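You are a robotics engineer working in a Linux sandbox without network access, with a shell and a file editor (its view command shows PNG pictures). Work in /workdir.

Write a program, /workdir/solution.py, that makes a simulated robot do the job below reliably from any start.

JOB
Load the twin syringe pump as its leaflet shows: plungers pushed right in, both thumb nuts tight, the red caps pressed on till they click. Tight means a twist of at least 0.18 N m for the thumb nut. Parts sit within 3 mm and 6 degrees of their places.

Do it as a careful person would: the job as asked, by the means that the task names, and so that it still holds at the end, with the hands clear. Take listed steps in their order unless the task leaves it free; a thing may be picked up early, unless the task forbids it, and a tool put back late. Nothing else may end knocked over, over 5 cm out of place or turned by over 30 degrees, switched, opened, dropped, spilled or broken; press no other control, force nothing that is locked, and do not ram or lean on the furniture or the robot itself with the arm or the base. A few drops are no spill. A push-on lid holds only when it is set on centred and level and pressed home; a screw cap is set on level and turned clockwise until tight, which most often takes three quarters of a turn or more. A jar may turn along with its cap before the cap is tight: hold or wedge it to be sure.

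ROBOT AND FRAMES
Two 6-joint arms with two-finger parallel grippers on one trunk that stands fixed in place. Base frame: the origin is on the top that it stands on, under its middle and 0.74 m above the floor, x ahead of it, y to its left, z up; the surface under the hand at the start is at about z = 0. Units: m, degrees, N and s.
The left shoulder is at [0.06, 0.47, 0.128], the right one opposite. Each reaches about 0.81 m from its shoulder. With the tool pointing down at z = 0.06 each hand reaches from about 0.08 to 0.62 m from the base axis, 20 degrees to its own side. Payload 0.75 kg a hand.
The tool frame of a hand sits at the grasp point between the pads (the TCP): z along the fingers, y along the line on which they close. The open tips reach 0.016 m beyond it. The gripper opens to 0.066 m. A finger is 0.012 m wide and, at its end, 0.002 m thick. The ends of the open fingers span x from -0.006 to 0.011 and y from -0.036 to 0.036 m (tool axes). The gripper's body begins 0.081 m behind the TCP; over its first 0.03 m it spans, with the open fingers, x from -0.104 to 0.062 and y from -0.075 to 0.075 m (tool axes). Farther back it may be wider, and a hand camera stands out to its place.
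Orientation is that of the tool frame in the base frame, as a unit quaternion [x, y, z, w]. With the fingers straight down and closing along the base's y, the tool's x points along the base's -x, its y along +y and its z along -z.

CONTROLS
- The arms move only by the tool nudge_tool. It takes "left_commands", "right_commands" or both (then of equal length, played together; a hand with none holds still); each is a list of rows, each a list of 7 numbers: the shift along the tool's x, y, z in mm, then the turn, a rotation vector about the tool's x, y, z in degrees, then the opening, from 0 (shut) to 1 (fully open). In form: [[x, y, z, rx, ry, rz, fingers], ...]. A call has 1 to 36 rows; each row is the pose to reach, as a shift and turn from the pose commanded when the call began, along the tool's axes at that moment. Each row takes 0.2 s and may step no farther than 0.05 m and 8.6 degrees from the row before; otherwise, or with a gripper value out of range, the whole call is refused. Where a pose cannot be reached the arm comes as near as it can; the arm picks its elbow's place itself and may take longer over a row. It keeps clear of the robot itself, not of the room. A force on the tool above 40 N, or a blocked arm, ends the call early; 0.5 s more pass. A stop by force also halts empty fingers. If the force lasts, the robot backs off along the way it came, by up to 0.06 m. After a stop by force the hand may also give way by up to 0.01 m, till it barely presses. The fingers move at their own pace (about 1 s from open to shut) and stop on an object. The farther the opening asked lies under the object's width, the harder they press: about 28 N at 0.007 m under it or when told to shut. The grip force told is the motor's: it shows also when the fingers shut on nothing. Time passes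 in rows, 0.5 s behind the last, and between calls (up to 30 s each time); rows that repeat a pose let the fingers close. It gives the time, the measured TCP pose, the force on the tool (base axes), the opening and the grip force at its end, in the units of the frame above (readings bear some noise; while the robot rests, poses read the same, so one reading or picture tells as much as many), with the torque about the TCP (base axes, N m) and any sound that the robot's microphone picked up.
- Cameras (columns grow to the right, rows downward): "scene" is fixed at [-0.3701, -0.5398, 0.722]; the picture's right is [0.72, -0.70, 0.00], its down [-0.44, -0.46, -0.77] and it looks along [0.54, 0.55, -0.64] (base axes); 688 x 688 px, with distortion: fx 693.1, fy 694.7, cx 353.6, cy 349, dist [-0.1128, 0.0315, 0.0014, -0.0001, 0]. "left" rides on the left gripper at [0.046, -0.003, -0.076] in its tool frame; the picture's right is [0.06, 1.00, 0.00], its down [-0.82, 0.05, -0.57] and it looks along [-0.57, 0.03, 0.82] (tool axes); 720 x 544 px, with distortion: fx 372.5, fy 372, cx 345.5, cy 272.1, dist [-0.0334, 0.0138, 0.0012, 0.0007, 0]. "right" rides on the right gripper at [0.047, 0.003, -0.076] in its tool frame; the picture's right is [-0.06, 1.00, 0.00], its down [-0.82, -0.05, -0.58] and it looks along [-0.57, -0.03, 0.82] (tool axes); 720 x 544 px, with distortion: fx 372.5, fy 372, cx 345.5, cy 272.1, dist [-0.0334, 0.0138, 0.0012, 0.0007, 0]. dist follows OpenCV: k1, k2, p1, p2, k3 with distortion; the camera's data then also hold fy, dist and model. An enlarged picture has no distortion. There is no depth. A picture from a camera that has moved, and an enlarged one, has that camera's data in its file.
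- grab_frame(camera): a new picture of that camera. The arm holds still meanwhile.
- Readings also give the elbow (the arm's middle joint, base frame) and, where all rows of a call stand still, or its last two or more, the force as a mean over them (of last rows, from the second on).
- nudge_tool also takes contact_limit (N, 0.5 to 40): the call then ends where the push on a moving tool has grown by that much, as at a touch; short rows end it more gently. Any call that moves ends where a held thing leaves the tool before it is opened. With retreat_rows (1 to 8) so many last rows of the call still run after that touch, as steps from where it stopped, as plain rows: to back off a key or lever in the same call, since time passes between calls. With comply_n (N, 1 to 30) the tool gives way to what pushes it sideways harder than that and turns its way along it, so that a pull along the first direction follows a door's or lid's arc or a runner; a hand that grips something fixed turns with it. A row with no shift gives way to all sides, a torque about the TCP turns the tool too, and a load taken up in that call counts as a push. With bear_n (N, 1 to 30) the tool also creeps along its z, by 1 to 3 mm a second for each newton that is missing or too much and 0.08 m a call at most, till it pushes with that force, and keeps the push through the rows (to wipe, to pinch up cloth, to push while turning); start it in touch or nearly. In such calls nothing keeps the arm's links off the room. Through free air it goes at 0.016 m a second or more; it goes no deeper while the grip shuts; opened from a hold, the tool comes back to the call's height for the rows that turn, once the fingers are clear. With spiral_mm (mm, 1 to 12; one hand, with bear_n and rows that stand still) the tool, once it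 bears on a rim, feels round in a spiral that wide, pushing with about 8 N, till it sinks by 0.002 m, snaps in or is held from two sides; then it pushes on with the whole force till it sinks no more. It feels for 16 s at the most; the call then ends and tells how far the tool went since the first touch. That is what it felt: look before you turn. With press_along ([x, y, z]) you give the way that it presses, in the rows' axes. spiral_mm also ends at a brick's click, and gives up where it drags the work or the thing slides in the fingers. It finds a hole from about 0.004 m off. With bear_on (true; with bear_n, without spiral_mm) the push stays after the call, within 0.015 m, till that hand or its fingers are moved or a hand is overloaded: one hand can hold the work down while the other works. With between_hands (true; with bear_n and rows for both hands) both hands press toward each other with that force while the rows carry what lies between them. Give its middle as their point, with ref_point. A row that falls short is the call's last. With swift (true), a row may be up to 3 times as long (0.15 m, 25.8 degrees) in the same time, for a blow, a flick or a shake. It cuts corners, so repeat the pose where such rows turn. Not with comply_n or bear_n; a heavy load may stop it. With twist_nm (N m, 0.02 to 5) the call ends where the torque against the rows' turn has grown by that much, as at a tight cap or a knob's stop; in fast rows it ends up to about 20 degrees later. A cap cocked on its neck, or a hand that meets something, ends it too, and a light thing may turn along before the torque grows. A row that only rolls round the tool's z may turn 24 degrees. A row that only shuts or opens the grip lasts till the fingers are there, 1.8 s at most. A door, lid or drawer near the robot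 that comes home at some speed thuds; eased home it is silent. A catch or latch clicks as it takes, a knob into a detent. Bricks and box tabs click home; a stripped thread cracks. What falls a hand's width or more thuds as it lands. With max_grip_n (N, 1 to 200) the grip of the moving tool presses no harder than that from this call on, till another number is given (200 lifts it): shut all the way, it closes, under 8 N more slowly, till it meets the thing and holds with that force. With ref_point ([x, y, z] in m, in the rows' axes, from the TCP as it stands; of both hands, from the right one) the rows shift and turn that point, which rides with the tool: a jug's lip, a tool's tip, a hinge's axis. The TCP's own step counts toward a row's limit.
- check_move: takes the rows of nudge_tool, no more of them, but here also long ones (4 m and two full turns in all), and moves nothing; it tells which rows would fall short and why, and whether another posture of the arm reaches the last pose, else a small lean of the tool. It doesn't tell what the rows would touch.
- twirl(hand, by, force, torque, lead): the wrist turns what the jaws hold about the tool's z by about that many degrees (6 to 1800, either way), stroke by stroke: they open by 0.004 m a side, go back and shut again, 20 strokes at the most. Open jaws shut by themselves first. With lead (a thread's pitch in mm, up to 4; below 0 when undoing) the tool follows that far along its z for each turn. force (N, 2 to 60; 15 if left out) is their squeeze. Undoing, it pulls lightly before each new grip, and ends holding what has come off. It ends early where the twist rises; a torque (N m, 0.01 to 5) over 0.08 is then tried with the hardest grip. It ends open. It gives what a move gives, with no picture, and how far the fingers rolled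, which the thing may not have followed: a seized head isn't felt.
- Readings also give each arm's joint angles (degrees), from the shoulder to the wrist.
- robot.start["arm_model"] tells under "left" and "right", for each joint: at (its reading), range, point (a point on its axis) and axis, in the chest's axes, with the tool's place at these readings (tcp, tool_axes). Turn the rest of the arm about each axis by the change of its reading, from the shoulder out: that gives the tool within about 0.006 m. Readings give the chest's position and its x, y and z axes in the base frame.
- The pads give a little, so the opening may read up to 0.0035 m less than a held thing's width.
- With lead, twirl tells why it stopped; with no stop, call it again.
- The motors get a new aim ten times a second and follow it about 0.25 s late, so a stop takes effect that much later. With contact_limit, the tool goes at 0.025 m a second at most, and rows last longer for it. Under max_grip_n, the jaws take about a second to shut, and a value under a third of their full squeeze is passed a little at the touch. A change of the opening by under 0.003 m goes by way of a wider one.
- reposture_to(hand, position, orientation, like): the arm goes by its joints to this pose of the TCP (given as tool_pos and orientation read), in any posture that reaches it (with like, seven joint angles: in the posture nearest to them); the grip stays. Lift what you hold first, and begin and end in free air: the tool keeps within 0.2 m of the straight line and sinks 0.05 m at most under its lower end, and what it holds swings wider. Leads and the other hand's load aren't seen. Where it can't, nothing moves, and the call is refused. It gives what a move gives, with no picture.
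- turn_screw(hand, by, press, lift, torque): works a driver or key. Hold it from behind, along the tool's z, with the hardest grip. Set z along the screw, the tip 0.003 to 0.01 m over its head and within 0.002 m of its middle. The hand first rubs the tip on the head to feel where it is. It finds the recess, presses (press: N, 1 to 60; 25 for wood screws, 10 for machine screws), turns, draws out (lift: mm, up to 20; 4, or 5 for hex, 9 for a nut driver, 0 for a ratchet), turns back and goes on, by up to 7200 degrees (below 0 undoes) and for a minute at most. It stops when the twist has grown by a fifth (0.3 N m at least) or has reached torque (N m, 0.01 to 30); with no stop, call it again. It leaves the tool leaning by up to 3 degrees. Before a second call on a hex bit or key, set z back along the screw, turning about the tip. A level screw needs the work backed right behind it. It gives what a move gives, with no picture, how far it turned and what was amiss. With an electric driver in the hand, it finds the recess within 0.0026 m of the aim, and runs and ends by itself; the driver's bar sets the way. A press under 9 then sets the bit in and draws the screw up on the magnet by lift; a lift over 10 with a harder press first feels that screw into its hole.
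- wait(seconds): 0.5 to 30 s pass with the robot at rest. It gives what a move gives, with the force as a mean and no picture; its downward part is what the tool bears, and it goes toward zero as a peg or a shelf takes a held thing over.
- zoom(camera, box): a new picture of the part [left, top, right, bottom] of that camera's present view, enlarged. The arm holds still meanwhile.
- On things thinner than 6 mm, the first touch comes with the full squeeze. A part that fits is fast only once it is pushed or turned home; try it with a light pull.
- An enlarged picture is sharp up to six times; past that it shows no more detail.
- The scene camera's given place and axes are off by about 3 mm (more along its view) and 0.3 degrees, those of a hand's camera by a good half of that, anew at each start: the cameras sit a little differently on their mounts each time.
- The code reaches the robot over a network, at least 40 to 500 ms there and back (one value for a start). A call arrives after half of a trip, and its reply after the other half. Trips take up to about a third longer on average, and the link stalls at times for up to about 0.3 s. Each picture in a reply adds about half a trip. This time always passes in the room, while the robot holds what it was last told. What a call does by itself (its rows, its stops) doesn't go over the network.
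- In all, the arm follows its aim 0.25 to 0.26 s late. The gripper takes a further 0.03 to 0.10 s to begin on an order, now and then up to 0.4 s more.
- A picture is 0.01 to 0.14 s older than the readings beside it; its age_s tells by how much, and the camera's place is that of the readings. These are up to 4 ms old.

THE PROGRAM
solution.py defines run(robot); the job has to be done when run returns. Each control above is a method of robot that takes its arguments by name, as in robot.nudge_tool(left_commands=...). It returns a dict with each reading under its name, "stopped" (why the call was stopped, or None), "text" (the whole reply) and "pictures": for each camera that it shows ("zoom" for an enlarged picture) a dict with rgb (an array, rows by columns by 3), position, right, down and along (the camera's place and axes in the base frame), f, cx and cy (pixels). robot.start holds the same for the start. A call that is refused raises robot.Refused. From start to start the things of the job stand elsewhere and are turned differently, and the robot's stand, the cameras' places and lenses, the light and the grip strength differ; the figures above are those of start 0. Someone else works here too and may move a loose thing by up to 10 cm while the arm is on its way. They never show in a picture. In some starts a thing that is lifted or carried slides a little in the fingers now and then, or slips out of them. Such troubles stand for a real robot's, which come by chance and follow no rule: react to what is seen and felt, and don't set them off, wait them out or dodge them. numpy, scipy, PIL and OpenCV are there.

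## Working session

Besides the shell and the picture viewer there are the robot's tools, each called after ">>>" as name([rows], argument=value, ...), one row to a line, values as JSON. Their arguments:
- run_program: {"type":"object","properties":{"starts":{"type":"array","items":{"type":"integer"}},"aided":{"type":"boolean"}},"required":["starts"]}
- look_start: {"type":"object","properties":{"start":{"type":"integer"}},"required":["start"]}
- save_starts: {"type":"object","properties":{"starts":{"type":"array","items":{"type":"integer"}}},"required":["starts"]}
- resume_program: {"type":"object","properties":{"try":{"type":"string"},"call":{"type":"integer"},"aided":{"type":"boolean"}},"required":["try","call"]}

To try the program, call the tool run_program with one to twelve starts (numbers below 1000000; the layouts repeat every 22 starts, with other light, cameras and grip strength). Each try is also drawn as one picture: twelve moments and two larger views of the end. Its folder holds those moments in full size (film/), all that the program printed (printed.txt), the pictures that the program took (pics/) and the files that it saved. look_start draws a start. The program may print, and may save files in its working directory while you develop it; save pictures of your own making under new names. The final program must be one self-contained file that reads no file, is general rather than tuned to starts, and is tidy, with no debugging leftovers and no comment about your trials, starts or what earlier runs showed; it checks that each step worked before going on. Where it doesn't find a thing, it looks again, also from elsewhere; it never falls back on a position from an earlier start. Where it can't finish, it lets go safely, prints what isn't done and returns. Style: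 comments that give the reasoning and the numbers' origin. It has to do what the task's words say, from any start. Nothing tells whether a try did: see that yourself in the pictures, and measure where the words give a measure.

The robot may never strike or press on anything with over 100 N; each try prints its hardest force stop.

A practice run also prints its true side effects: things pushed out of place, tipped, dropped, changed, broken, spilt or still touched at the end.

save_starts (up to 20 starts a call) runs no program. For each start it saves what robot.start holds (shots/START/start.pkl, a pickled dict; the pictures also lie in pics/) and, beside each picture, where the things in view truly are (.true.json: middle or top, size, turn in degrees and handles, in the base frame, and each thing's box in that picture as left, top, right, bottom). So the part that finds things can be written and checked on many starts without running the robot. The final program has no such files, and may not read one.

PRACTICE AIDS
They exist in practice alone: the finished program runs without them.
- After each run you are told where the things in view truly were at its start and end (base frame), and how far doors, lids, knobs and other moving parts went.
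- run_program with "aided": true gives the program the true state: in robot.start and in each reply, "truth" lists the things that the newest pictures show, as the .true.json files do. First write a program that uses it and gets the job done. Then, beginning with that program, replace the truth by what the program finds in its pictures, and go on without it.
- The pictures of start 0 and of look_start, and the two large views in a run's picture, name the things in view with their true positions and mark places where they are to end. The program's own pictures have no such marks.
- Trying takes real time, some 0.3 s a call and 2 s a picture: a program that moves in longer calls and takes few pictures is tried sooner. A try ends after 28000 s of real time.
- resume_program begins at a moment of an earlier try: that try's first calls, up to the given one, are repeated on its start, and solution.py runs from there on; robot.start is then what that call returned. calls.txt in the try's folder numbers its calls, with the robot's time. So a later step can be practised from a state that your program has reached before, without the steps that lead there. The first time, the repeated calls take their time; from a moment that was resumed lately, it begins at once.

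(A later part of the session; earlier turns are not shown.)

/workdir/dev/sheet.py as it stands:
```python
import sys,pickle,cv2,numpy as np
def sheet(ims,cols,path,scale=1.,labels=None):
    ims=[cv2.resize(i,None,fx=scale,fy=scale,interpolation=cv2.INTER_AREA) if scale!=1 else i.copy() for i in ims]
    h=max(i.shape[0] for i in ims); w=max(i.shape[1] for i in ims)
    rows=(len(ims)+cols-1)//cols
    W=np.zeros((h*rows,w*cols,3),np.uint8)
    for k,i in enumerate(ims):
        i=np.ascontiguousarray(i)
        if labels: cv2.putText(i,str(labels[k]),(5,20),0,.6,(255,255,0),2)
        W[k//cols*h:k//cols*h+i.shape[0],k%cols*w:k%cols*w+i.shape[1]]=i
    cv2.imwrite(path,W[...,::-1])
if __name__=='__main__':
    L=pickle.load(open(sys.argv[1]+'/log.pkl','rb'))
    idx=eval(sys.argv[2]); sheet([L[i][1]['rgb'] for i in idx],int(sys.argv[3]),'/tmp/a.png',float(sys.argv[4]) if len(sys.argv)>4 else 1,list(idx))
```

```bash
cd /workdir && cat src/40_arm.py src/45_world.py
```

```text
# ----------------------------------------------------------------------------------------------
# The arms.
# ----------------------------------------------------------------------------------------------

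# Links in m, from the robot's arm model: the upper arm runs 0.3 up and 0.06 ahead to the elbow.
UPPER_ARM, CRANK, FOREARM, HAND = np.hypot(.06, .3), np.degrees(np.arctan2(.06, .3)), 0.3, 0.2
# The joints' ranges less a few degrees. Near 0 the wrist's pitch is singular, so it stays above 15.
LOWEST, HIGHEST = np.array([-170, -98, 30, -170, 15, -168]), np.array([170, 66, 168, 170, 120, 168])
FULL_OPENING = 0.066
# N m a degree, from the torque that the robot reports against each joint's lag behind its aim.
STIFFNESS = np.array([0.75, 2.2, 3.3, 0.9, 1.5, 0.28])
# What the joints' true angles differ from their readings by: a part that stays for the whole start
# (degrees, then m of the shoulder's place), and a part that changes with the posture.
LASTING = np.r_[1.2, 1.2, 1.2, 2.5, 2.5, 2.5, 3 * MM, 3 * MM, 2 * MM]
PASSING = np.r_[.3, .3, .3, .7, .7, .7, 1.5 * MM, 1.5 * MM, 1.5 * MM]


class Trouble(Exception):
    """A step did not go as meant; the text says what was seen or felt."""


class Arm:
    """One arm: its kinematics, its errors in the filter, and moves that allow for its friction.

    Joint angles are six, in degrees, each positive about its own axis.
    """

    def __init__(self, robot, belief, name):
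        self.robot, self.belief, self.name = robot, belief, name
        self.shoulder = np.array([0.06, 0.47 if name == 'left' else -0.47, 0.128])
        self.slot, self.errors = belief.enrol(self, 18), np.zeros(18)
        belief.reset(self.slot, np.diag(np.r_[LASTING, PASSING] ** 2))
        self.note(robot.start)
        self.aim, self.looked_at = self.angles, self.angles
        self.play = np.zeros(6)
        self.fingers, self.load = min(self.opening / FULL_OPENING, 1), None
        self.eye = Body(belief, name)
        self.mount = inv(self.forward(self.angles)) @ Picture(robot.start['pictures'][name]).given
        self.eye.put(self.pose() @ self.mount, spread(1.8, 0.25), self)

    def forward(self, q):
        elbow = shift(self.shoulder) @ spin(Z, q[0]) @ spin(Y, q[1]) @ shift([.06, 0, .3])
        wrist = elbow @ spin(Y, q[2]) @ shift(FOREARM * Z)
        return wrist @ spin(Z, q[3]) @ spin(Y, q[4]) @ spin(Z, q[5]) @ shift(HAND * Z)

    def inverse(self, poses):
        """Joint angles for one pose or many, elbow up; beyond reach the elbow is left straight."""
        wrist = poses[..., :3, 3] - HAND * poses[..., :3, 2] - self.shoulder
        out, up = np.hypot(wrist[..., 0], wrist[..., 1]), wrist[..., 2]
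        bend = np.arccos(np.clip((out ** 2 + up ** 2 - UPPER_ARM ** 2 - FOREARM ** 2)
                                 / (2 * UPPER_ARM * FOREARM), -1, 1))
        yaw = np.arctan2(wrist[..., 1], wrist[..., 0])
        lean = np.arctan2(out, up) - np.arctan2(FOREARM * np.sin(bend), UPPER_ARM + FOREARM * np.cos(bend))
        forearm = Rotation.from_euler('ZY', np.stack([yaw, lean + bend], -1)).as_matrix()
        W = np.swapaxes(forearm, -1, -2) @ poses[..., :3, :3]
        q = [yaw, lean, bend, np.arctan2(W[..., 1, 2], W[..., 0, 2]), np.arccos(np.clip(W[..., 2, 2], -1, 1)),
             np.arctan2(W[..., 2, 1], -W[..., 2, 0])]
        return np.degrees(np.stack(q, -1)) + [0, -CRANK, CRANK, 0, 0, 0]

    def note(self, reply):
        self.reply = reply
        turn = Rotation.from_quat(reply[self.name + '_orientation']).as_matrix()
        self.angles = self.inverse(frame(turn, reply[self.name + '_tool_pos']))
        self.opening = reply[self.name + '_opening']
        self.force = np.array(reply[self.name + '_force'])

    def pose(self, angles=None):
        """Where the tool truly is at these readings, as far as is known."""
        error = self.errors[:9] + self.errors[9:]
        return shift(error[6:]) @ self.forward((self.angles if angles is None else angles) + error[:6])

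    def angles_for(self, poses):
        """The readings at which the tool truly is at these poses."""
        error = self.errors[:9] + self.errors[9:]
        return self.inverse(shift(-error[6:]) @ poses) - error[:6]

    def reaches(self, poses):
        q = self.angles_for(poses)
        return np.all((q > LOWEST) & (q < HIGHEST), -1)

    def slope(self):
        own = np.kron(np.eye(2), self.pose()[:3, :3].T) @ np.c_[self.jacobian(np.zeros(3)), np.eye(6, 3)]
        slope = np.zeros((6, len(self.belief.covariance)))
        slope[:, self.slot] = np.tile(own, 2)
        return slope

    def correct(self, change):
        self.errors = self.errors + change

    def note_picture(self, picture):
        """Takes the readings from a picture's camera pose, and loosens the filter for the way since
        the last: the posture's share of the error is forgotten over about 60 degrees of travel."""
        self.angles = self.inverse(picture.given @ inv(self.mount))
        kept = np.exp(-(np.linalg.norm(self.angles - self.looked_at) + 0.5) / 60)
        passing, covariance = slice(self.slot.start + 9, self.slot.stop), self.belief.covariance
        covariance[passing] *= kept
        covariance[:, passing] *= kept
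        covariance[passing, passing] += np.diag(PASSING ** 2) * (1 - kept ** 2)
        self.errors[9:] *= kept
        self.looked_at = self.angles

    def friction(self):
        """How far (degrees) each joint trails its aim, as measured on slow ramps up and down.

        The shoulder's grows with the weight that it bears, and so with the wrist's reach.
        """
        pose = self.pose()
        reach = np.hypot(*(pose[:3, 3] - HAND * pose[:3, 2] - self.shoulder)[:2])
        return np.array([0.3, max(1.5 * reach, 0.35), 0.3, 0.1, 0.15, 0.35])

    def send(self, aims, **options):
        """Sends joint aims as rows. Gives why the robot stopped them, or None."""
        for first in range(0, len(aims), 20):  # so that a call turns by less than half a turn
            start = self.forward(self.aim)
            steps = [step_between(start, self.forward(aim)) for aim in aims[first:first + 20]]
            rows = [[*map(float, np.r_[s[:3] / MM, np.degrees(s[3:]), self.fingers])] for s in steps]
            self.note(self.robot.nudge_tool(**{self.name + '_commands': rows}, **options))
            if self.reply['stopped']:
                self.aim, self.play = self.angles, np.zeros(6)
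                return self.reply['stopped']
            self.aim = aims[first:first + 20][-1]
        return None

    def follow(self, path, **options):
        """Moves through these readings. A joint that turns back is first led across its friction."""
        band, play, passed, aim, aims = 0.85 * self.friction(), self.play, self.angles, self.aim, []
        for angles in path:
            step = np.where(np.abs(angles - passed) > 0.03, angles - passed, 0)
            led = np.where(step > 0, np.maximum(play, band), np.where(step < 0, np.minimum(play, -band), play))
            aim, play, passed = aim + step + led - play, led, passed + step
            aims.append(aim)
        stopped = self.send(aims + aims[-1:] * (len(aims) > 2), **options)
        if not stopped:
            short = np.abs(path[-1] - path[0]).max() < 4
            self.play = np.clip(play + short * (passed - self.angles), -1.5 * band, 1.5 * band)
        return stopped

    def travel(self, path, **options):
        stopped = self.follow(path, **options)
        if stopped:
            raise Trouble(f'the {self.name} arm was stopped on its way: {stopped}')

    def line(self, pose, pace=10 * MM):
        """Readings along the straight line from here to a pose, a row (0.2 s) apart."""
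        here = self.pose()
        distance, turn = apart(here, pose)
        rows = int(max(distance / pace, turn / 3)) + 1
        return self.angles_for(np.array([between(here, pose, (k + 1) / rows) for k in range(rows)]))

    def jacobian(self, point):
        """How a point of the tool shifts, and the tool turns (base axes), for a degree of each joint."""
        here = self.pose() @ shift(point)
        steps = [step_between(here, self.pose(self.angles + 0.01 * j) @ shift(point)) for j in np.eye(6)]
        return np.kron(np.eye(2), here[:3, :3]) @ np.transpose(steps) / 0.01

    def miss(self, pose, point, free):
        """The shift (base axes) that a point of the tool lacks; along `free` it counts a fifth."""
        miss = apply(pose, point) - apply(self.pose(), point)
        return miss - 0.8 * free * (miss @ free)

    def trim(self, pose, point, free):
        """A small correction. The big joints stick and then jump, so the wrist does what it can."""
        here = self.pose()
        lacking = np.r_[apply(pose, point) - apply(here, point), here[:3, :3] @ step_between(here, pose)[3:]]
        weights = np.eye(6) / np.radians(1)
        weights[:3, :3] = (np.eye(3) - 0.8 * np.outer(free, free)) / (0.3 * MM)
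        slope = weights @ self.jacobian(point)
        reluctance = np.diag(1 / np.array([.15, .1, .15, 1, 1, 1]) ** 2)
        step = np.linalg.solve(slope.T @ slope + reluctance, slope.T @ weights @ lacking)
        before, change = self.angles, step + self.lead(step, 0.7) - self.play
        stopped = self.send(np.linspace(self.aim, self.aim + change, 6)[1:])
        if stopped:
            raise Trouble(f'the {self.name} arm was stopped: {stopped}')
        band = 1.3 * self.friction()
        self.play = np.clip(self.play + change - (self.angles - before), -band, band)

    def lead(self, step, share):
        """The lead over their friction that the joints need for this step; a slight one asks less."""
        band = share * self.friction()
        full = np.where(step > 0, np.maximum(self.play, band), np.minimum(self.play, -band))
        return self.play + np.minimum(np.abs(step) / 0.08, 1) * (full - self.play)

    def settle(self, pose, within=1 * MM, point=np.zeros(3), free=np.zeros(3), tries=7):
        """Goes straight to a pose in free air, then corrects till a point of the tool is there.

        Each move scatters by about 1 mm, so the corrections go on till one happens to end well.
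        """
        for _ in range(tries):
            distance, turn = apart(self.pose() @ shift(point), pose @ shift(point))
            if np.linalg.norm(self.miss(pose, point, free)) < within and turn < 0.6 + 0.4 * within / MM:
                break
            if distance > 3.5 * MM or turn > 1:
                self.travel(self.line(pose))
            else:
                self.trim(pose, point, free)

    def press(self, way, distance, force, point=np.zeros(3), pace=3 * MM):
        """Moves straight along `way`; where that sticks, it leans on with up to `force` newtons.

        The joints are springs, so a plain overshoot would also push sideways. The aims are
        instead set off by just what each joint needs for a force along `way` at the tool's point.
        Gives the distance gone, and ends with the load taken off.
        """
        start, gone, aimed, push, pushed = self.pose(), 0.0, 0.0, 0.0, np.zeros(6)

        def at(place):
            return self.angles_for(shift(way * place) @ start)
        for _ in range(int(distance / pace) * 3 + 12):
            ahead = min(gone + pace, distance + 0.5 * MM)
            straying = (at(gone) - self.angles) * (0.25 if push else 0.5)
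            pushing = np.degrees(self.jacobian(point)[:3].T @ way) * push / STIFFNESS
            led = self.lead((at(gone + pace) - at(gone)) / 2, 0.85)
            change = at(ahead) - at(aimed) + straying + pushing - pushed + led - self.play
            self.play, aimed, pushed, before = led, ahead, pushing, gone
            if self.send(np.linspace(self.aim, self.aim + change, 5)[1:]):
                return (self.pose() - start)[:3, 3] @ way
            gone = (self.pose() - start)[:3, 3] @ way
            stuck = gone - before < 0.25 * (ahead - before)
            say('   press gone %.1f push %.1f' % (gone * 1e3, push), (self.pose() - shift(way * gone) @ start)[:3, 3] * 1e3, 'F', self.force)
            if gone > distance - 0.3 * MM or stuck and push >= force:
                break
            push = min(push + force / 3, force) if stuck else push
        self.send(np.linspace(self.aim, self.aim + at(gone) - at(aimed) - pushed - self.play, 4)[1:])
        self.play = np.zeros(6)
        return gone

    def grip(self, opening, **options):
        self.fingers = float(np.clip(opening / FULL_OPENING, 0, 1))
        return self.send([self.aim] * 2, **options)
# ----------------------------------------------------------------------------------------------
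# The world: the things of the job, and looking at them.
# ----------------------------------------------------------------------------------------------

class World:
    def __init__(self, robot):
        self.robot, self.belief = robot, Belief()
        self.left, self.right = self.arms = [Arm(robot, self.belief, name) for name in ('left', 'right')]
        self.scene = Body(self.belief, 'scene')
        self.scene.put(Picture(robot.start['pictures']['scene']).given, spread([3, 3, 5], 0.3))
        self.things = [Body(self.belief, shape.name, shape) for shape in
                       (PUMP, BOARD, BARREL, BARREL, PLUNGER, PLUNGER, BAR, YOKE, NUT, NUT, CAP, CAP)]
        self.pump, self.board = self.things[:2]

    def known(self, *shapes):
        return [thing for thing in self.things if thing.found and (not shapes or thing.shape in shapes)]

    def window(self, eye, points, closest):
        """The part of a camera's view that takes in these points, at most so much enlarged."""
        lens = self.robot.start['pictures'][eye.name]
        size = np.array(np.shape(lens['rgb'])[1::-1], float)
        if points is None:
            return [0, 0, *map(int, size)]
        seen = apply(inv(eye.pose()), points)
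        flat = np.clip(seen[:, :2] / np.maximum(seen[:, 2:], 0.01), -1, 1)
        flat *= 1 + lens['dist'][0] * (flat ** 2).sum(1, keepdims=True)
        pixels = np.clip(flat * lens['f'] + [lens['cx'], lens['cy']], 0, size)
        low, high = pixels.min(0), pixels.max(0)
        half = size / 2 * np.clip(((high - low + 60) / size).max(), 1 / closest, 1)
        centre = np.clip((low + high) / 2, half, size - half)
        return [int(v) for v in np.r_[centre - half, centre + half]]

    def picture(self, eye, points=None, closest=2.0):
        reply = self.robot.zoom(camera=eye.name, box=self.window(eye, points, closest))
        picture = Picture(reply['pictures']['zoom'])
        if eye.parent:
            eye.parent.note_picture(picture)
            picture.hide(finger_solids(eye.parent.opening), inv(eye.local), int(picture.f / 70))
        return picture

    def fit(self, picture, eye, things, others=()):
        """A fit of these things; the others only hide them and stand behind them."""
        view = inv(eye.pose())
        bodies = list(things) + [other for other in others if other not in things]
        poses = [view @ body.pose() for body in bodies]
        seen_from = eye.slope()
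        slopes = np.array([body.slope() - adjoint(inv(pose)) @ seen_from for body, pose in zip(bodies, poses)])
        gain = self.belief.gain(np.concatenate(slopes[:len(things)]))
        return Fit(picture, [(body.shape.solids, pose) for body, pose in zip(bodies, poses)], slopes @ gain), gain

    def adopt(self, fit, gain, eye, things):
        """Takes a fit into the filter. The second round mends what linearising left over."""
        self.belief.correct(gain @ fit.z)
        left = [step_between(inv(eye.pose()) @ thing.pose(), pose) for thing, (_, pose) in zip(things, fit.placed())]
        weights = np.tile([1, 1, 1, 0.05, 0.05, 0.05], len(things))
        moves = np.concatenate(fit.moves[:len(things)]) * weights[:, None]
        slack = np.eye(len(fit.z)) * (0.1 * MM) ** 2
        self.belief.correct(gain @ np.linalg.solve(moves.T @ moves + slack, moves.T @ (np.ravel(left) * weights)))
        self.belief.narrow(gain, fit.covariance)

    def match(self, picture, eye, things):
        """Fits these things, with the pump and the board as landmarks; gives those that show."""
        view = inv(eye.pose())
        others = [thing for thing in self.known() if picture.takes_in(thing.shape, view @ thing.pose())]
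        things = [thing for thing in others if thing in things or thing in (self.pump, self.board)]
        while things:
            for thing in things:
                thing.loosen(lying(thing.pose(), 0.1, 0.05, 0.03) if thing.shape in (PUMP, BOARD) else spread(0.2, 0.2))
            fit, gain = self.fit(picture, eye, things, others)
            fit.solve(list(range(len(things))))
            support = np.where(fit.count > 8, fit.support, 0)[:len(things)]
            if support.min() > 0.5:
                self.adopt(fit, gain, eye, things)
                break
            things.pop(support.argmin())
        return things

    def look(self, eye, things, points=None, closest=2.0):
        return self.match(self.picture(eye, points, closest), eye, things)

    def calibrate(self, arm):
        """Finds how a hand camera sits on its mount, from the outlines of the fingers' ends."""
        reply = self.robot.zoom(camera=arm.name, box=self.window(arm.eye, None, 1))
        ends = [solid for k, solid in enumerate(finger_solids(arm.opening)) if k % 3 == 0]
        slope = np.zeros((6, len(self.belief.covariance)))
        slope[:, arm.eye.slot] = -adjoint(arm.eye.local)
        gain = self.belief.gain(slope)
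        picture = Picture(reply['pictures']['zoom'])
        rest = [solid for k, solid in enumerate(finger_solids(arm.opening)) if k % 3]
        picture.hide(rest, inv(arm.eye.local), 12)
        fit = Fit(picture, [(ends, inv(arm.eye.local))], (slope @ gain)[None])
        if fit.solve([0], good=0.6) > 0.35:
            self.belief.correct(gain @ fit.z)
            self.belief.narrow(gain, fit.covariance)
        return fit
```

```bash
cd /workdir && cat src/50_plan.py src/60_task.py; cat dev/tail.py dev/x1.py dev/x3.py dev/lib.py dev/v.py build.sh
```

```text
# ----------------------------------------------------------------------------------------------
# Planning: which hand takes a part how, and by which way it gets there without touching anything.
# ----------------------------------------------------------------------------------------------

def probes(solids, spacing):
    """Points along the edges of these solids."""
    points = []
    for solid in solids:
        for a, b in solid.corners[solid.edges]:
            points.append(np.linspace(a, b, int(np.linalg.norm(b - a) / spacing) + 2))
    return np.unique(np.concatenate(points).round(4), axis=0)


# The gripper's body as the robot's description spans it, its camera, and the wrist behind them.
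GRIPPER = [box('black', -104, 62, -75, 75, -111, -81), box('black', 25, 68, -22, 22, -100, -63),
           turned('black', [(-200, 40), (-111, 40)], 'z', sides=6)]
GRIPPER_PROBES = probes(GRIPPER, 0.035)
# The robot's own fixtures: the camera mast, leaning back from the origin, and an arm's foot.
MAST = [turned('black', [(0, 52), (30, 52)], 'z', sides=8),
        Solid('black', rectangle(-25, 25, -25, 25, 30), rectangle(-125, -75, -25, 25, 400))]
FOOT = [turned('black', [(0, 105), (20, 105)], 'z', sides=8), turned('black', [(20, 60), (160, 60)], 'z', sides=8)]


class Room:
    """What a hand has to keep clear of, as things stand now."""

    def __init__(self, world, without=None, hands=()):
        self.placed = [(MAST, np.eye(4))] + [(FOOT, shift(arm.shoulder * [1, 1, 0])) for arm in world.arms]
        self.placed += [(GRIPPER + finger_solids(arm.opening), arm.pose()) for arm in hands]
        self.placed += [(thing.shape.bulk, thing.pose()) for thing in world.known() if thing is not without]
        self.corners = np.concatenate([apply(pose, s.corners) for solids, pose in self.placed for s in solids])

    def distance(self, points, beyond=0.03):
        """How far each point is from the table or a thing; far ones just get `beyond`."""
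        flat = points.reshape(-1, 3)
        distance = np.minimum(flat[:, 2], beyond)
        for solids, pose in self.placed:
            local = apply(inv(pose), flat)
            corners = np.concatenate([solid.corners for solid in solids])
            near = np.flatnonzero(np.all((local > corners.min(0) - beyond) & (local < corners.max(0) + beyond), 1))
            for solid in solids if len(near) else ():
                distance[near] = np.minimum(distance[near], solid.distance(local[near]))
        return distance.reshape(points.shape[:-1])

    def clearance(self, tools, opening, load=None):
        """The room to spare at each tool pose. The body needs 6 mm more than the fingertips."""
        fingers = finger_solids(opening)
        points = np.r_[probes(fingers[0::3], 0.008), probes(fingers[1::3] + fingers[2::3], 0.025), GRIPPER_PROBES]
        margin = 6 * MM * np.clip(-points[:, 2] / 0.08, 0, 1)
        if load is not None:
            carried = apply(load.local, probes(load.shape.bulk, 0.012))
            points, margin = np.r_[points, carried], np.r_[margin, np.zeros(len(carried))]
        spare = (self.distance(apply(tools, points)) - margin).min(1)
        near = np.linalg.norm(self.corners - tools[:, None, :3, 3], axis=2).min(0) < 0.17
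        if near.any():
            corners = apply(np.linalg.inv(tools), self.corners[near])
            for solid in fingers + GRIPPER:
                spare = np.minimum(spare, solid.distance(corners).min(1) - 4 * MM * (solid in GRIPPER))
        return spare


def strain(arm, tools):
    """What speaks against each tool pose: a lean, a stretched or folded arm, a twisted wrist."""
    cost = np.full(tools.shape[:-2], np.inf)
    down = (tools[..., 2, 2] < -0.55) & (np.abs(tools[..., 2, 1]) < 0.55)
    if down.any():
        T = tools[down]
        q = arm.angles_for(T)
        terms = [np.degrees(np.arccos(np.minimum(-T[:, 2, 2], 1))) / 30, np.degrees(np.arcsin(T[:, 2, 1])) / 8,
                 np.maximum(65 - q[:, 2], 0) / 18, np.maximum(q[:, 2] - 150, 0) / 12,
                 np.maximum(45 - q[:, 4], 0) / 20, q[:, 5] / 130]
        cost[down] = np.where(np.all((q > LOWEST + 4) & (q < HIGHEST - 4), 1), np.square(terms).sum(0), np.inf)
    return cost


def stances(arm, room, shape, pose, grips, opening, approach):
    """For each grip, the least cost of holding a part at this pose, and the twin that gives it."""
    tools = pose @ shape.twins[:, None] @ grips
    cost = strain(arm, tools)
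    cost[cost > cost.min(0) + 5] = np.inf
    for offset in approach:
        open_ = np.isfinite(cost)
        if open_.any():
            moved = shift(offset) @ tools[open_]
            spare = room.clearance(moved, opening)
            fine = (spare > 0.3 * MM) & arm.reaches(moved)
            cost[open_] += np.where(fine, np.maximum(1 - spare / (4 * MM), 0) ** 2, np.inf)
    return cost.min(0), cost.argmin(0)


def gape(shape):
    """The opening with which the fingers go round a part: 8 to 9 mm clear on either side."""
    return min(shape.width + 0.017, FULL_OPENING)


FROM_ABOVE = [0 * Z, 0.025 * Z, 0.055 * Z]
RELAY_COST = 3  # as bad as a lean of 50 degrees


def clear_spots(world, room, shape, rest):
    """Poses in both arms' reach in which the part lies flat and free, on the table or the board."""
    places = np.array([(x, y, 0) for x in np.arange(0.03, 0.45, 0.015) for y in np.arange(-0.21, 0.22, 0.015)])
    far = np.max([np.linalg.norm((places - arm.shoulder)[:, :2], axis=1) for arm in world.arms], 0)
    poses = np.array([shift(place) @ spin(Z, yaw) for place in places[far < 0.59] for yaw in range(0, 360, 30)])
    outline = apply(poses @ rest, probes(shape.bulk, 0.015)) * [1, 1, 0]
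    board = world.board.shape.solids[0] if world.board.found else None
    on_board = np.zeros(len(poses), bool)
    if board:
        on_board = board.distance(apply(inv(world.board.pose()), outline + 0.005 * Z)).max(1) < -0.004
    height = np.where(on_board, 0.01, 0)
    # Taken 9 mm up, the outline is 9 mm from what bears it: nothing else may come nearer.
    free = room.distance(outline + (height[:, None, None] + 0.009) * Z).min(1) > 0.008
    poses[:, 2, 3] = height
    return poses[free] @ rest


def plan(world, thing, seat, approach):
    """The next move of a part toward its seat: (arm, twin, grip, None) to bring it there, or with
    a pose in place of None, to lay it down where a hand can take it as the seat needs."""
    shape, room = thing.shape, Room(world, thing)
    taking = [stances(arm, room, shape, thing.pose(), shape.grips, gape(shape), FROM_ABOVE) for arm in world.arms]
    giving = [stances(arm, room, shape, seat, shape.grips, shape.width + 0.01, approach)[0] for arm in world.arms]
    take, give = np.array([cost for cost, _ in taking]), np.array(giving)
    a, g = np.unravel_index((take + give).argmin(), take.shape)
    best, move = take[a, g] + give[a, g], (world.arms[a], shape.twins[taking[a][1][g]], shape.grips[g], None)
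    say('plan', thing.name, 'take', take.min(1), 'give', give.min(1), 'direct', best, a, g)
    if best > take.min() + give.min() + RELAY_COST:
        spots = clear_spots(world, room, shape, shape.rests[0])
        # Each end keeps its six best grips; the spots are then tried in the order of their strain.
        ends = [[np.unravel_index(k, cost.shape) for k in np.argsort(cost, None)[:6] if np.isfinite(cost.flat[k])]
                for cost in (take, give)]
        strains = [np.array([cost[a, g] + strain(world.arms[a], spots[:, None] @ shape.twins @ shape.grips[g]).min(1)
                             for a, g in end]).reshape(len(end), len(spots)) for cost, end in zip((take, give), ends)]
        least = sum(s.min(0, initial=np.inf) for s in strains) + RELAY_COST
        for k in np.argsort(least)[:40]:
            if least[k] > best - 0.5:
                break
            costs = [[cost[a, g] + stances(world.arms[a], room, shape, spots[k], shape.grips[[g]], gape(shape),
                                           FROM_ABOVE)[0][0] for a, g in end] for cost, end in zip((take, give), ends)]
            if min(costs[0]) + min(costs[1]) + RELAY_COST < best:
                a, g = ends[0][np.argmin(costs[0])]
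                best = min(costs[0]) + min(costs[1]) + RELAY_COST
                move = world.arms[a], shape.twins[taking[a][1][g]], shape.grips[g], spots[k]
                say('  relay', best, a, g, spots[k][:3, 3] * 1e3, heading(spots[k][:3, 0]))
    if not np.isfinite(best):
        raise Trouble(f'no hand can take the {thing.name} as it lies')
    return move


def raised(arm, angles, height):
    """A posture this much higher, drawn in toward the shoulder where the arm is too short."""
    pose = shift(height * Z) @ arm.pose(angles)
    wrist = pose[:3, 3] - HAND * pose[:3, 2] - arm.shoulder
    out = np.hypot(*wrist[:2])
    pose[:2, 3] -= wrist[:2] / out * max(out - np.sqrt(max(0.57 ** 2 - wrist[2] ** 2, 0.01)), 0)
    return arm.angles_for(pose) if height else angles


def sweep(arm, stops):
    """Readings a row apart through these postures: at most 28 mm and 6.5 degrees, eased at the ends."""
    fine = np.concatenate([np.linspace(a, b, 24)[1:] for a, b in zip(stops, stops[1:])])
    fine = np.r_[stops[:1], fine]
    poses = [arm.forward(q) for q in fine]
    run = np.cumsum([0] + [max(d / 0.028, a / 6.5) + 1e-6 for d, a in map(apart, poses, poses[1:])])
    rows = int(run[-1]) + 4
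    speed = np.minimum(np.minimum(np.arange(1, rows + 1), np.arange(rows, 0, -1)) / 3, 1)
    marks = np.cumsum(speed) / speed.sum() * run[-1]
    return np.transpose([np.interp(marks, run, joint) for joint in fine.T])


def route(world, arm, pose):
    """A free way to a tool pose: straight in the joints, or over what lies between."""
    room = Room(world, arm.load, [other for other in world.arms if other is not arm])
    goal = arm.angles_for(pose)
    ends = room.clearance(np.array([arm.pose(), pose]), arm.opening, arm.load)
    best = None
    for first, second in sorted(itertools.product((0, .04, .09, .15, .22), repeat=2), key=sum):
        path = sweep(arm, [arm.angles, raised(arm, arm.angles, first), raised(arm, goal, second), goal])
        tools = np.array([arm.pose(q) for q in path])
        # Under way the arm trails and sags by a centimetre or two; near the ends less will do.
        gone = np.linalg.norm(tools[:, None, :3, 3] - [arm.pose()[:3, 3], pose[:3, 3]], axis=2)
        wanted = np.minimum((ends - 3 * MM + 0.25 * gone).min(1), 0.02)
        lacking = (wanted - room.clearance(tools, arm.opening, arm.load)).max()
        if best is None or lacking < best[0]:
            best = lacking, path
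        if lacking < 0:
            break
    if best[0] > 0.012:
        raise Trouble(f'there is no free way for the {arm.name} arm')
    return best[1]
# ----------------------------------------------------------------------------------------------
# Handling: taking a part up, bringing it to a pose, letting it go.
# ----------------------------------------------------------------------------------------------

def tool_pose(point, facing, lean=0):
    """Fingers down, the camera looking toward the heading `facing`, the fingers leaning that way."""
    return shift(point) @ spin(Z, facing) @ spin(Y, 180 - lean)


class Hands:
    def __init__(self, robot):
        self.robot, self.world = robot, World(robot)

    def go(self, arm, pose):
        arm.travel(route(self.world, arm, pose))

    def park(self, arm):
        pose = tool_pose([0.33, arm.shoulder[1], 0.3], 0)
        if apart(arm.pose(), pose)[0] > 0.04:
            self.go(arm, pose)

    def take_turn(self, arm):
        for other in self.world.arms:
            if other is not arm:
                self.park(other)

    def see(self, arm, thing, *landmarks):
        """Looks at a thing with a hand's camera; true if it and the landmarks are where expected."""
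        points = None if landmarks else apply(thing.pose(), thing.shape.corners)
        seen = self.world.look(arm.eye, [thing, *landmarks], points, closest=1.3)
        return all(one in seen for one in (thing, *landmarks))

    def pick(self, arm, thing, twin, grip):
        def tool(height):
            return shift(height * Z) @ thing.pose() @ twin @ grip
        self.take_turn(arm)
        arm.grip(gape(thing.shape))
        self.go(arm, tool(0.055))
        for height, within in ((0.055, 8), (0.022, 2)):
            arm.settle(tool(height), within * MM)
            if not self.see(arm, thing):
                raise Trouble(f'the {thing.name} is not where it was')
        arm.settle(tool(0), 1 * MM)
        self.see(arm, thing)
        arm.settle(tool(0), 1 * MM)
        arm.grip(0)
        thing.put(thing.pose() @ twin, spread(1.5, 2), arm)
        arm.load = thing
        arm.travel(arm.line(shift(0.05 * Z) @ arm.pose(), 8 * MM))
        if not self.see(arm, thing):
            raise Trouble(f'the {thing.name} is not in the hand')
        say('held', step_between(inv(grip), thing.local) * U6, arm.opening, arm.reply[arm.name + '_finger_force'])

    def stance(self, arm, pose, approach):
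        """The twin of the held part with which the hand is best placed at this pose."""
        thing = arm.load
        cost, twin = stances(arm, Room(self.world, thing), thing.shape, pose, inv(thing.local)[None],
                             thing.shape.width + 0.004, approach)
        if not np.isfinite(cost[0]):
            raise Trouble(f'the {thing.name} sits in the hand so that it cannot go to its place')
        return thing.shape.twins[twin[0]]

    def align(self, arm, goal, point, free, within=0.7 * MM, tries=5):
        """Brings a point of the held part to where it is at the pose `goal()`, by looks and moves."""
        thing = arm.load
        for _ in range(tries):
            arm.settle(goal() @ inv(thing.local), within, apply(thing.local, point), free)
            if not self.see(arm, thing, self.world.pump):
                raise Trouble(f'the {thing.name} and the pump do not show as expected')
            miss = arm.miss(goal() @ inv(thing.local), apply(thing.local, point), free)
            say('align', miss / MM, step_between(goal(), thing.pose())[3:] * 57.3)
            if np.linalg.norm(miss) < 1.3 * within and apart(goal(), thing.pose())[1] < 1.5:
                return

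    def release(self, arm, parent=None):
        thing, arm.load = arm.load, None
        thing.put(thing.pose(), spread(1.5, 2), parent)
        arm.grip(thing.shape.width + 0.01)
        arm.travel(arm.line(shift(0.045 * Z) @ arm.pose(), 8 * MM))

    def lay_down(self, arm, spot):
        thing = arm.load
        spot = spot @ self.stance(arm, spot, FROM_ABOVE)
        self.go(arm, shift(0.04 * Z) @ spot @ inv(thing.local))
        self.see(arm, thing, self.world.board)
        arm.settle(shift(0.008 * Z) @ spot @ inv(thing.local), 2 * MM)
        arm.press(-Z, 0.016, 2, apply(thing.local, thing.shape.middle))
        self.release(arm)
        self.see(arm, thing)

    def fetch(self, thing, seat, approach):
        """Gets a part into a hand that can bring it to its seat, by way of the table if need be."""
        for _ in range(4):
            arm, twin, grip, spot = plan(self.world, thing, seat, approach)
            self.pick(arm, thing, twin, grip)
            if spot is None:
                return arm
            self.lay_down(arm, spot)

# ======================================================================= DEV TAIL
import sys, os, time, pickle
sys.path.insert(0, '/workdir/dev')
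np.set_printoptions(precision=1, suppress=True, linewidth=170)
DEV = dict(calls=0, pic=0, t0=time.time(), fit=None, quiet=False)
def say(*a):
    with open('log.txt', 'a') as o: print('[%d]' % DEV['calls'], *a, file=o)
class Spy:
    def __init__(s, robot): s._r = robot; s.start = robot.start; s.Refused = robot.Refused
    def __getattr__(s, n):
        f = getattr(s._r, n)
        def g(**k):
            r = f(**k); DEV['calls'] += 1; DEV['last'] = r
            with open('replies.txt', 'a') as o: o.write('--- %d %s %s\n%s\n' % (DEV['calls'], n, {a: b for a, b in k.items() if 'commands' not in a}, r['text']))
            if r.get('stopped'): say('STOPPED', n, r['stopped'])
            for l in r['text'].split('\n'):
                if 'sound' in l or 'heard' in l: say('SOUND', l)
            return r
        return g
def draw(fit, gap=3):
    pic = fit.picture; im = pic.rgb.copy(); im[pic.hidden > 0] = im[pic.hidden > 0] // 4 * 3 + np.uint8([20, 0, 20])
    try:
        e = Edges(pic, fit.placed(), list(range(len(fit.things))), gap); u, _ = fit.linearise(e)
        for p, s in zip(u, e.signed): cv2.circle(im, tuple(np.round(p).astype(int)), 0, (255, 0, 255) if s else (0, 255, 255), 1)
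    except Exception as x: pass
    return im
U6 = np.r_[1e3, 1e3, 1e3, 57.3, 57.3, 57.3]
_fit, _match, _picture = World.fit, World.match, World.picture
def fit_(s, *a, **k):
    r = _fit(s, *a, **k); DEV['fit'] = r[0]; DEV['fits'].append((r[0], [t.name for t in a[2]])); return r
def picture_(s, eye, *a, **k):
    p = _picture(s, eye, *a, **k); os.makedirs('v', exist_ok=True)
    DEV['shot'] = DEV['last']['pictures']['zoom']
    return p
def match_(s, picture, eye, things, *a, **k):
    DEV['fits'] = []; t = time.time(); b = {x: inv(eye.pose()) @ x.pose() for x in s.known()}; e0 = eye.pose()
    seen = _match(s, picture, eye, things, *a, **k)
    txt = ' | '.join(' '.join('%s %.2f/%d' % (n[:5], f.support[i], f.count[i]) for i, n in enumerate(names)) for f, names in DEV['fits'])
    say('look', eye.name, txt, 'cam', step_between(e0, eye.pose()) * U6, '%.1fs' % (time.time() - t))
    if DEV['fits']: cv2.imwrite('v/%04d.jpg' % DEV['calls'], draw(DEV['fit'])[..., ::-1], [cv2.IMWRITE_JPEG_QUALITY, 92])
    with open('v/%04d.pkl' % DEV['calls'], 'wb') as o:
        sh = {k: v for k, v in DEV['shot'].items() if k != 'rgb'}
        pickle.dump(dict(shot=sh, jpg=cv2.imencode('.jpg', picture.rgb[..., ::-1], [cv2.IMWRITE_JPEG_QUALITY, 97, cv2.IMWRITE_JPEG_SAMPLING_FACTOR, cv2.IMWRITE_JPEG_SAMPLING_FACTOR_444])[1], eye=eye.name, cam=eye.pose(), mount=eye.local,
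            opening=eye.parent.opening if eye.parent else None, angles=eye.parent.angles if eye.parent else None,
            things=[(x.name, inv(eye.pose()) @ x.pose(), b.get(x), x in seen, x.parent.name if x.parent else None) for x in s.known()]), o)
    return seen
DEV['fits'] = []
World.fit, World.match, World.picture = fit_, match_, picture_
SHAPES = {k: v for k, v in globals().items() if isinstance(v, Shape)}
CLASSES = {k: v for k, v in globals().items() if isinstance(v, type) and v.__module__ == Shape.__module__}
def save(job, tag):
    class P(pickle.Pickler):
        def persistent_id(s, o):
            if isinstance(o, Spy): return 'robot'
            if isinstance(o, Shape): return [k for k, v in SHAPES.items() if v is o][0]
            if isinstance(o, type) and CLASSES.get(o.__name__) is o: return 'class ' + o.__name__
    os.makedirs('ck', exist_ok=True)
    w = job.world
    for a in w.arms: a.reply = {k: v for k, v in a.reply.items() if k != 'pictures'}
    with open('ck/%d.pkl' % DEV['calls'], 'wb') as o: P(o).dump((job, {k: v for k, v in w.robot.start.items()} if not os.path.exists('ck/start') else None))
    if not os.path.exists('ck/start'): open('ck/start', 'w').write(str(DEV['calls']))
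    say('CHECKPOINT', tag)
def load(path, robot):
    class U(pickle.Unpickler):
        def persistent_load(s, k): return robot if k == 'robot' else CLASSES[k[6:]] if k.startswith('class ') else SHAPES[k]
    d = os.path.dirname(path)
    robot.start = U(open(d + '/' + open(d + '/start').read() + '.pkl', 'rb')).load()[1]
    DEV['calls'] = int(os.path.basename(path)[:-4])
    return U(open(path, 'rb')).load()[0]
def truth_init(w, tr):
    def put(shape, T, d): [t for t in w.things if t.shape is shape and not t.found][0].put(T, d)
    bs = [np.array(t['centre']) for t in tr if t['name'] == 'syringe barrel']
    for t in tr:
        c = np.array(t['centre']); n = t['name']
        if n == 'syringe pump': put(PUMP, shift(c * [1, 1, 0] + [0, 0, .007]), spread([1, 1, .1], [.05, .05, .3]))
        if n == 'syringe barrel': put(BARREL, shift(c - [0, .0495, 0]), spread([1, 1, 1], [1, .1, 1]))
        if n == 'plunger': put(PLUNGER, shift(c - [0, .0625, 0]), spread([1, 1, 1], [1, .1, 1]))
        if n == 'tip cap': put(CAP, shift(c - [0, .011, 0]), spread([1, 1, 1], [1, .1, 1]))
        if n == 'thumb nut': put(NUT, shift(c - [0, 0, .007]), spread(1, [1 + t['tilt'], 1 + t['tilt'], .1]))
        if n == 'clamp bar': put(BAR, frame(rot(Z, t['yaw'] + 90), c - [0, 0, .0045]), spread(1, 1 + t['tilt']))
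        if n == 'pusher yoke': put(YOKE, frame(rot(Z, t['yaw'] + 90), c) @ shift([0, -.007, -.0175]), spread(1, 1 + t['tilt']))
    put(BOARD, shift(np.mean(bs, 0) * [1, 1, 0] + [.055, -.091, 0]), spread([2, 2, .1], [.05, .05, 1.5]))
def status(job,thing,tag=''):
    T=inv(job.world.pump.pose())@thing.pose(); say('  ==',tag,thing.name,T[:3,3]*1e3,'y',T[:3,1]*57.3,'z',T[:3,2]*57.3)
def S(*p): return shift(np.array(p)*MM)
def down(job,thing,seat,gap,point,force=4,keep=False):
    w=job.world; app=[0*Z,.02*Z,.05*Z]
    arm=job.fetch(thing,w.pump.pose()@seat,app); tw=job.stance(arm,w.pump.pose()@seat,app)
    goal=lambda h=0: shift(h*MM*Z)@w.pump.pose()@seat@tw
    job.go(arm,goal(gap+25)@inv(thing.local))
    job.align(arm,lambda:goal(gap+15),point,Z,4*MM,2)
    job.align(arm,lambda:goal(gap),point,Z)
    save(job,'aligned '+thing.name)
    left=(thing.pose()-goal())[2,3]
    arm.press(-Z,left+2*MM,force,apply(thing.local,point))
    job.see(arm,thing,w.pump); status(job,thing,'pressed')
    if keep: return arm
    job.release(arm,w.pump); job.see(arm,thing,w.pump); status(job,thing,'released')
def begin(robot):
    truth=robot.start['truth']; robot=Spy(robot); job=Hands(robot); w=job.world
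    truth_init(w,truth)
    for a in w.arms:
        job.park(a); f=w.calibrate(a); say('calib',f.support,f.z)
    w.look(w.scene,w.known(),np.concatenate([apply(t.pose(),t.shape.corners) for t in w.known()]),6)
    return job
def run(robot):
    job=begin(robot); w=job.world
    for thing,x in zip(w.known(BARREL),(-34,34)):
        save(job,'barrel'); down(job,thing,S(x,-5.5,75),10,np.zeros(3))
    save(job,'bar'); down(job,w.known(BAR)[0],S(0,12,84.5),24,np.zeros(3))
    save(job,'nut'); arm=down(job,w.known(NUT)[0],S(0,12,93),16,np.zeros(3),keep=True)
    save(job,'end')
import pickle,sys,time,glob,json,os
sys.path.insert(0,'/workdir/dev')
for f in sorted(glob.glob('/workdir/src/[0-9]*.py')): exec(compile(open(f).read(),f,'exec'))
from sheet import sheet
np.set_printoptions(precision=2,suppress=True,linewidth=170)
def draw(fit,chosen=None,gap=3):
    pic=fit.picture; im=pic.rgb.copy(); im[pic.hidden>0]=im[pic.hidden>0]//4*3+np.uint8([20,0,20])
    try:
        e=Edges(pic,fit.placed(),chosen or list(range(len(fit.things))),gap); u,_=fit.linearise(e)
        for p,s in zip(u,e.signed): cv2.circle(im,tuple(np.round(p).astype(int)),0,(255,0,255) if s else (0,255,255),1)
    except Exception as x: pass
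    return im
class Fake:
    def __init__(s,start): s.start=start
def truth_init(w,tr):
    used=set()
    def put(shape,T,d):
        t=[t for t in w.things if t.shape is shape and not t.found][0]; t.put(T,d)
    bs=[np.array(t['centre']) for t in tr if t['name']=='syringe barrel']
    for t in tr:
        c=np.array(t['centre']); n=t['name']
        if n=='syringe pump': put(PUMP,shift(c*[1,1,0]+[0,0,.007]),spread([1,1,.1],[.05,.05,.3]))
        if n=='syringe barrel': put(BARREL,shift(c-[0,.0495,0]),spread([1,1,1],[1,.1,1]))
        if n=='plunger': put(PLUNGER,shift(c-[0,.0625,0]),spread([1,1,1],[1,.1,1]))
        if n=='tip cap': put(CAP,shift(c-[0,.011,0]),spread([1,1,1],[1,.1,1]))
        if n=='thumb nut': put(NUT,shift(c-[0,0,.007]),spread(1,[1+t['tilt'],1+t['tilt'],.1]))
        if n=='clamp bar': put(BAR,frame(rot(Z,t['yaw']+90),c-[0,0,.0045]),spread(1,1+t['tilt']))
        if n=='pusher yoke': put(YOKE,frame(rot(Z,t['yaw']+90),c)@shift([0,-.007,-.0175]),spread(1,1+t['tilt']))
    put(BOARD,shift(np.mean(bs,0)*[1,1,0]+[.055,-.091,0]),spread([2,2,.1],[.05,.05,1.5]))
import sys,glob,cv2,pickle,numpy as np
sys.path.insert(0,'/workdir/dev')
from sheet import sheet
# v.py RUN 1,2,3 [cols] [scale] [raw]
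d=sys.argv[1]; d=d if '/' in d else sorted(glob.glob('/workdir/runs/'+d+'*'))[-1]
ids=[int(x) for x in sys.argv[2].split(',')]
raw=len(sys.argv)>5
ims=[(cv2.imdecode(pickle.load(open(f'{d}/v/{i:04d}.pkl','rb'))['jpg'],1) if raw else cv2.imread(f'{d}/v/{i:04d}.jpg'))[...,::-1] for i in ids]
sheet(ims,int(sys.argv[3]) if len(sys.argv)>3 else 2,'/tmp/a.png',float(sys.argv[4]) if len(sys.argv)>4 else 1,ids)
#!/bin/bash
# ./build.sh            -> final solution.py ;  ./build.sh x.py -> dev build with tail + experiment
cd /workdir
python - "$@" <<'PY'
import sys,glob
parts=[open(f).read().strip('\n') for f in sorted(glob.glob('src/[0-9]*.py'))]
if len(sys.argv)>1: parts+=[open('dev/tail.py').read()]+[open(f).read() for f in sys.argv[1:]]
s='\n\n\n'.join(parts)+'\n'; compile(s,'solution.py','exec'); open('solution.py','w').write(s)
PY
```

View /workdir/start0/pics/000_scene.png

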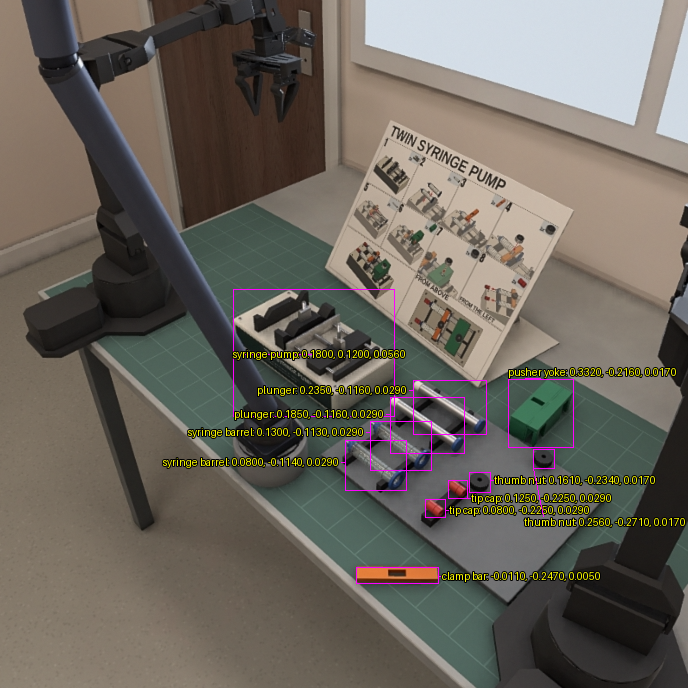

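```bash
cd /workdir && tail -30 runs/013_start0/log.txt; tail -5 runs/013_start0/calls.txt; cat runs/013_start0/printed.txt | tail -20; ls runs/013_start0 runs/013_start0/ck; cat shots/0/pics/000_scene.true.json | head -60
```

```text
[51] look left board 0.81/344 barre 0.88/128 cam [-0.9 -0.5  0.2  0.   0.1 -0.2] 0.2s
[55] look left board 0.78/333 barre 0.86/180 cam [ 0.4 -0.1 -0.1  0.1 -0.2 -0.1] 0.2s
[63] look left board 0.76/290 barre 0.84/210 cam [-0.1  0.1  0.1  0.1 -0.1 -0. ] 0.2s
[69] look left board 0.78/293 barre 0.85/196 cam [-0.2 -0.1 -0.4 -0.1  0.2  0. ] 0.2s
[69] held [ 0.1  0.7 -0.2 -0.2 -0.7 -0.1] 0.0184 28.0
[71] look left pump 0.85/158 board 0.85/40 barre 0.82/165 cam [ 1.1 -0.  -0.2 -0.  -0.2 -0.2] 0.3s
[71] align [-1.3  1.1 -3.5] [-1.5 -0.9  0.3]
[72] look left pump 0.87/152 board 0.84/39 barre 0.81/165 cam [ 0.  -0.1 -0.   0.  -0.  -0. ] 0.2s
[72] align [-1.4  1.  -3.4] [-1.4 -1.   0.3]
[78] look left pump 0.89/221 board 0.86/61 barre 0.80/163 cam [-0.5 -0.2 -0.3  0.   0.   0.1] 0.3s
[78] align [ 0.8 -0.2  0.3] [-0.  -0.  -0.2]
[80] look left pump 0.88/214 board 0.89/59 barre 0.80/164 cam [ 0.  -0.   0.1 -0.  -0.  -0. ] 0.3s
[80] align [0.4 0.1 0.3] [-0.1 -0.2 -0.2]
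[80] CHECKPOINT aligned barrel
[81]    press gone 3.4 push 0.0 [-0.1  1.8  0. ] F [-0.8 -0.6  2.6]
[82]    press gone 6.5 push 0.0 [0.7 1.2 0. ] F [ 0.8 -0.4  3.8]
[83]    press gone 8.3 push 0.0 [0.5 0.2 0. ] F [-0.9 -0.4  6. ]
[84]    press gone 8.6 push 0.0 [ 0.5 -0.1  0. ] F [-1.5  2.8  9.2]
[85]    press gone 8.7 push 1.3 [ 0.4 -0.1  0. ] F [ 0.   1.6 10.8]
[86]    press gone 8.6 push 2.7 [ 0.5 -0.1  0. ] F [-1.8  5.  11.5]
[87]    press gone 8.6 push 4.0 [ 0.4 -0.1  0. ] F [-1.8  2.2 15.9]
[89] look left pump 0.87/233 board 0.88/56 barre 0.81/159 cam [ 0.2  0.1 -0.2 -0.  -0.   0. ] 0.3s
[89]   == pressed barrel [33.9 -5.5 75. ] y [ 0.2 57.3  0.1] z [-0.4 -0.1 57.3]
[92] look left pump 0.87/240 board 0.83/93 barre 0.84/129 cam [ 0.4 -0.  -0.2  0.   0.  -0.1] 0.2s
[92]   == released barrel [34.  -4.4 75.3] y [ 0.1 57.3  0.7] z [-0.3 -0.7 57.3]
[92] CHECKPOINT bar
[92] plan clamp bar take [inf 0.4] give [0.3 inf] direct inf 0 0
[92]   relay 6.718660572840042 1 9 [300.  -0.   0.] -90.00000000000001
[97] look right board 0.68/127 clamp 0.97/114 cam [ -2.5 -10.   -8.8   1.9  -0.6   2.1] 0.8s
[100] look right board 0.55/109 clamp 0.12/144 | board 0.59/111 cam [-0.2 -0.9 -0.7 -0.4  0.4  0.1] 0.9s
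96 155.0 s nudge_tool
97 155.1 s zoom
98 157.6 s nudge_tool
99 159.2 s nudge_tool
100 159.3 s zoom
Traceback (most recent call last):
  File "solution.py", line 1399, in run
    save(job,'bar'); down(job,w.known(BAR)[0],S(0,12,84.5),24,np.zeros(3))
                     ~~~~^^^^^^^^^^^^^^^^^^^^^^^^^^^^^^^^^^^^^^^^^^^^^^^^^
  File "solution.py", line 1374, in down
    arm=job.fetch(thing,w.pump.pose()@seat,app); tw=job.stance(arm,w.pump.pose()@seat,app)
  File "solution.py", line 1277, in fetch
    self.pick(arm, thing, twin, grip)
    ~~~~~~~~~^^^^^^^^^^^^^^^^^^^^^^^^
  File "solution.py", line 1224, in pick
    raise Trouble(f'the {thing.name} is not where it was')
<run_path>.Trouble: the clamp bar is not where it was
runs/013_start0:
calls.txt
ck
film
film.png
log.txt
pics
printed.txt
replies.txt
solution.py
v

runs/013_start0/ck:
36.pkl
48.pkl
5.pkl
80.pkl
92.pkl
start
{"time_s": 0.0, "things": [{"name": "syringe pump", "centre": [0.18, 0.12, 0.056], "size": [0.25, 0.125, 0.112], "yaw": -90.0, "tilt": 0, "foot_top_z": [0.0, 0.113], "box": [233, 289, 394, 416]}, {"name": "syringe barrel", "centre": [0.08, -0.114, 0.029], "size": [0.03, 0.03, 0.099], "yaw": -95.0, "tilt": 90, "foot_top_z": [0.014, 0.044], "box": [345, 440, 406, 490]}, {"name": "plunger", "centre": [0.185, -0.116, 0.029], "size": [0.022, 0.022, 0.125], "yaw": -94.0, "tilt": 90, "foot_top_z": [0.018, 0.04], "box": [390, 397, 464, 453]}, {"name": "syringe barrel", "centre": [0.13, -0.113, 0.029], "size": [0.03, 0.03, 0.099], "yaw": -93.0, "tilt": 90, "foot_top_z": [0.014, 0.044], "box": [370, 421, 431, 470]}, {"name": "plunger", "centre": [0.235, -0.116, 0.029], "size": [0.022, 0.022, 0.125], "yaw": -78.0, "tilt": 90, "foot_top_z": [0.018, 0.04], "box": [413, 380, 486, 434]}, {"name": "clamp bar", "centre":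 [-0.011, -0.247, 0.005], "size": [0.016, 0.096, 0.009], "yaw": -135.0, "tilt": 0, "foot_top_z": [0.0, 0.009], "box": [356, 567, 438, 583]}, {"name": "pusher yoke", "centre": [0.332, -0.216, 0.017], "size": [0.044, 0.104, 0.035], "yaw": 94.0, "tilt": 0, "foot_top_z": [0.0, 0.035], "box": [508, 379, 573, 447]}, {"name": "tip cap", "centre": [0.08, -0.225, 0.029], "size": [0.013, 0.013, 0.022], "yaw": 0.0, "tilt": 90, "foot_top_z": [0.021, 0.037], "box": [425, 499, 445, 517]}, {"name": "thumb nut", "centre": [0.161, -0.234, 0.017], "size": [0.026, 0.026, 0.014], "yaw": -99.0, "tilt": 0, "foot_top_z": [0.01, 0.024], "box": [469, 472, 490, 492]}, {"name": "tip cap", "centre": [0.125, -0.225, 0.029], "size": [0.013, 0.013, 0.022], "yaw": 0.0, "tilt": 90, "foot_top_z": [0.021, 0.037], "box": [448, 480, 467, 498]}, {"name": "thumb nut", "centre": [0.256, -0.271, 0.017], "size": [0.026, 0.026, 0.014], "yaw": 79.0, "tilt": 0, "foot_top_z": [0.01, 0.024], "box": [533, 449, 554, 468]}, {"name": "green collection tube", "centre": [0.399, -0.552, 0.043], "size": [0.016, 0.016, 0.075], "yaw": -90.0, "tilt": 0, "foot_top_z": [0.005, 0.08]}, {"name": "red collection tube", "centre": [0.355, -0.552, 0.043], "size": [0.016, 0.016, 0.075], "yaw": -90.0, "tilt": 0, "foot_top_z": [0.005, 0.08]}, {"name": "vacuum gauge", "centre": [0.449, -0.552, 0.03], "size": [0.04, 0.04, 0.036], "yaw": -90.0, "tilt": 0, "foot_top_z": [0.012, 0.048]}, {"name": "blue collection tube", "centre": [0.311, -0.552, 0.043], "size": [0.016, 0.016, 0.075], "yaw": -90.0, "tilt": 0, "foot_top_z": [0.005, 0.08]}, {"name": "extraction cartridge", "centre": [0.399, -0.6, 0.043], "size": [0.022, 0.022, 0.075], "yaw": -90.0, "tilt": 3, "foot_top_z": [0.004, 0.081]}]}
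```

```bash
cd /workdir && python dev/v.py 013 97,100 2 0.8; grep -n -A18 -- '--- 9[89] ' runs/013_start0/replies.txt | grep -E -- '---|right_tool_pos|right_force'
```

```text
1615:--- 98 nudge_tool {}
1625-right_tool_pos: [-0.0245, -0.2358, 0.0395]
1627-right_force: [0.2, 1.4, 4.3]
1636:--- 99 nudge_tool {}
1646-right_tool_pos: [-0.0271, -0.2369, 0.0375]
1648-right_force: [0.5, -0.1, 3.3]
```

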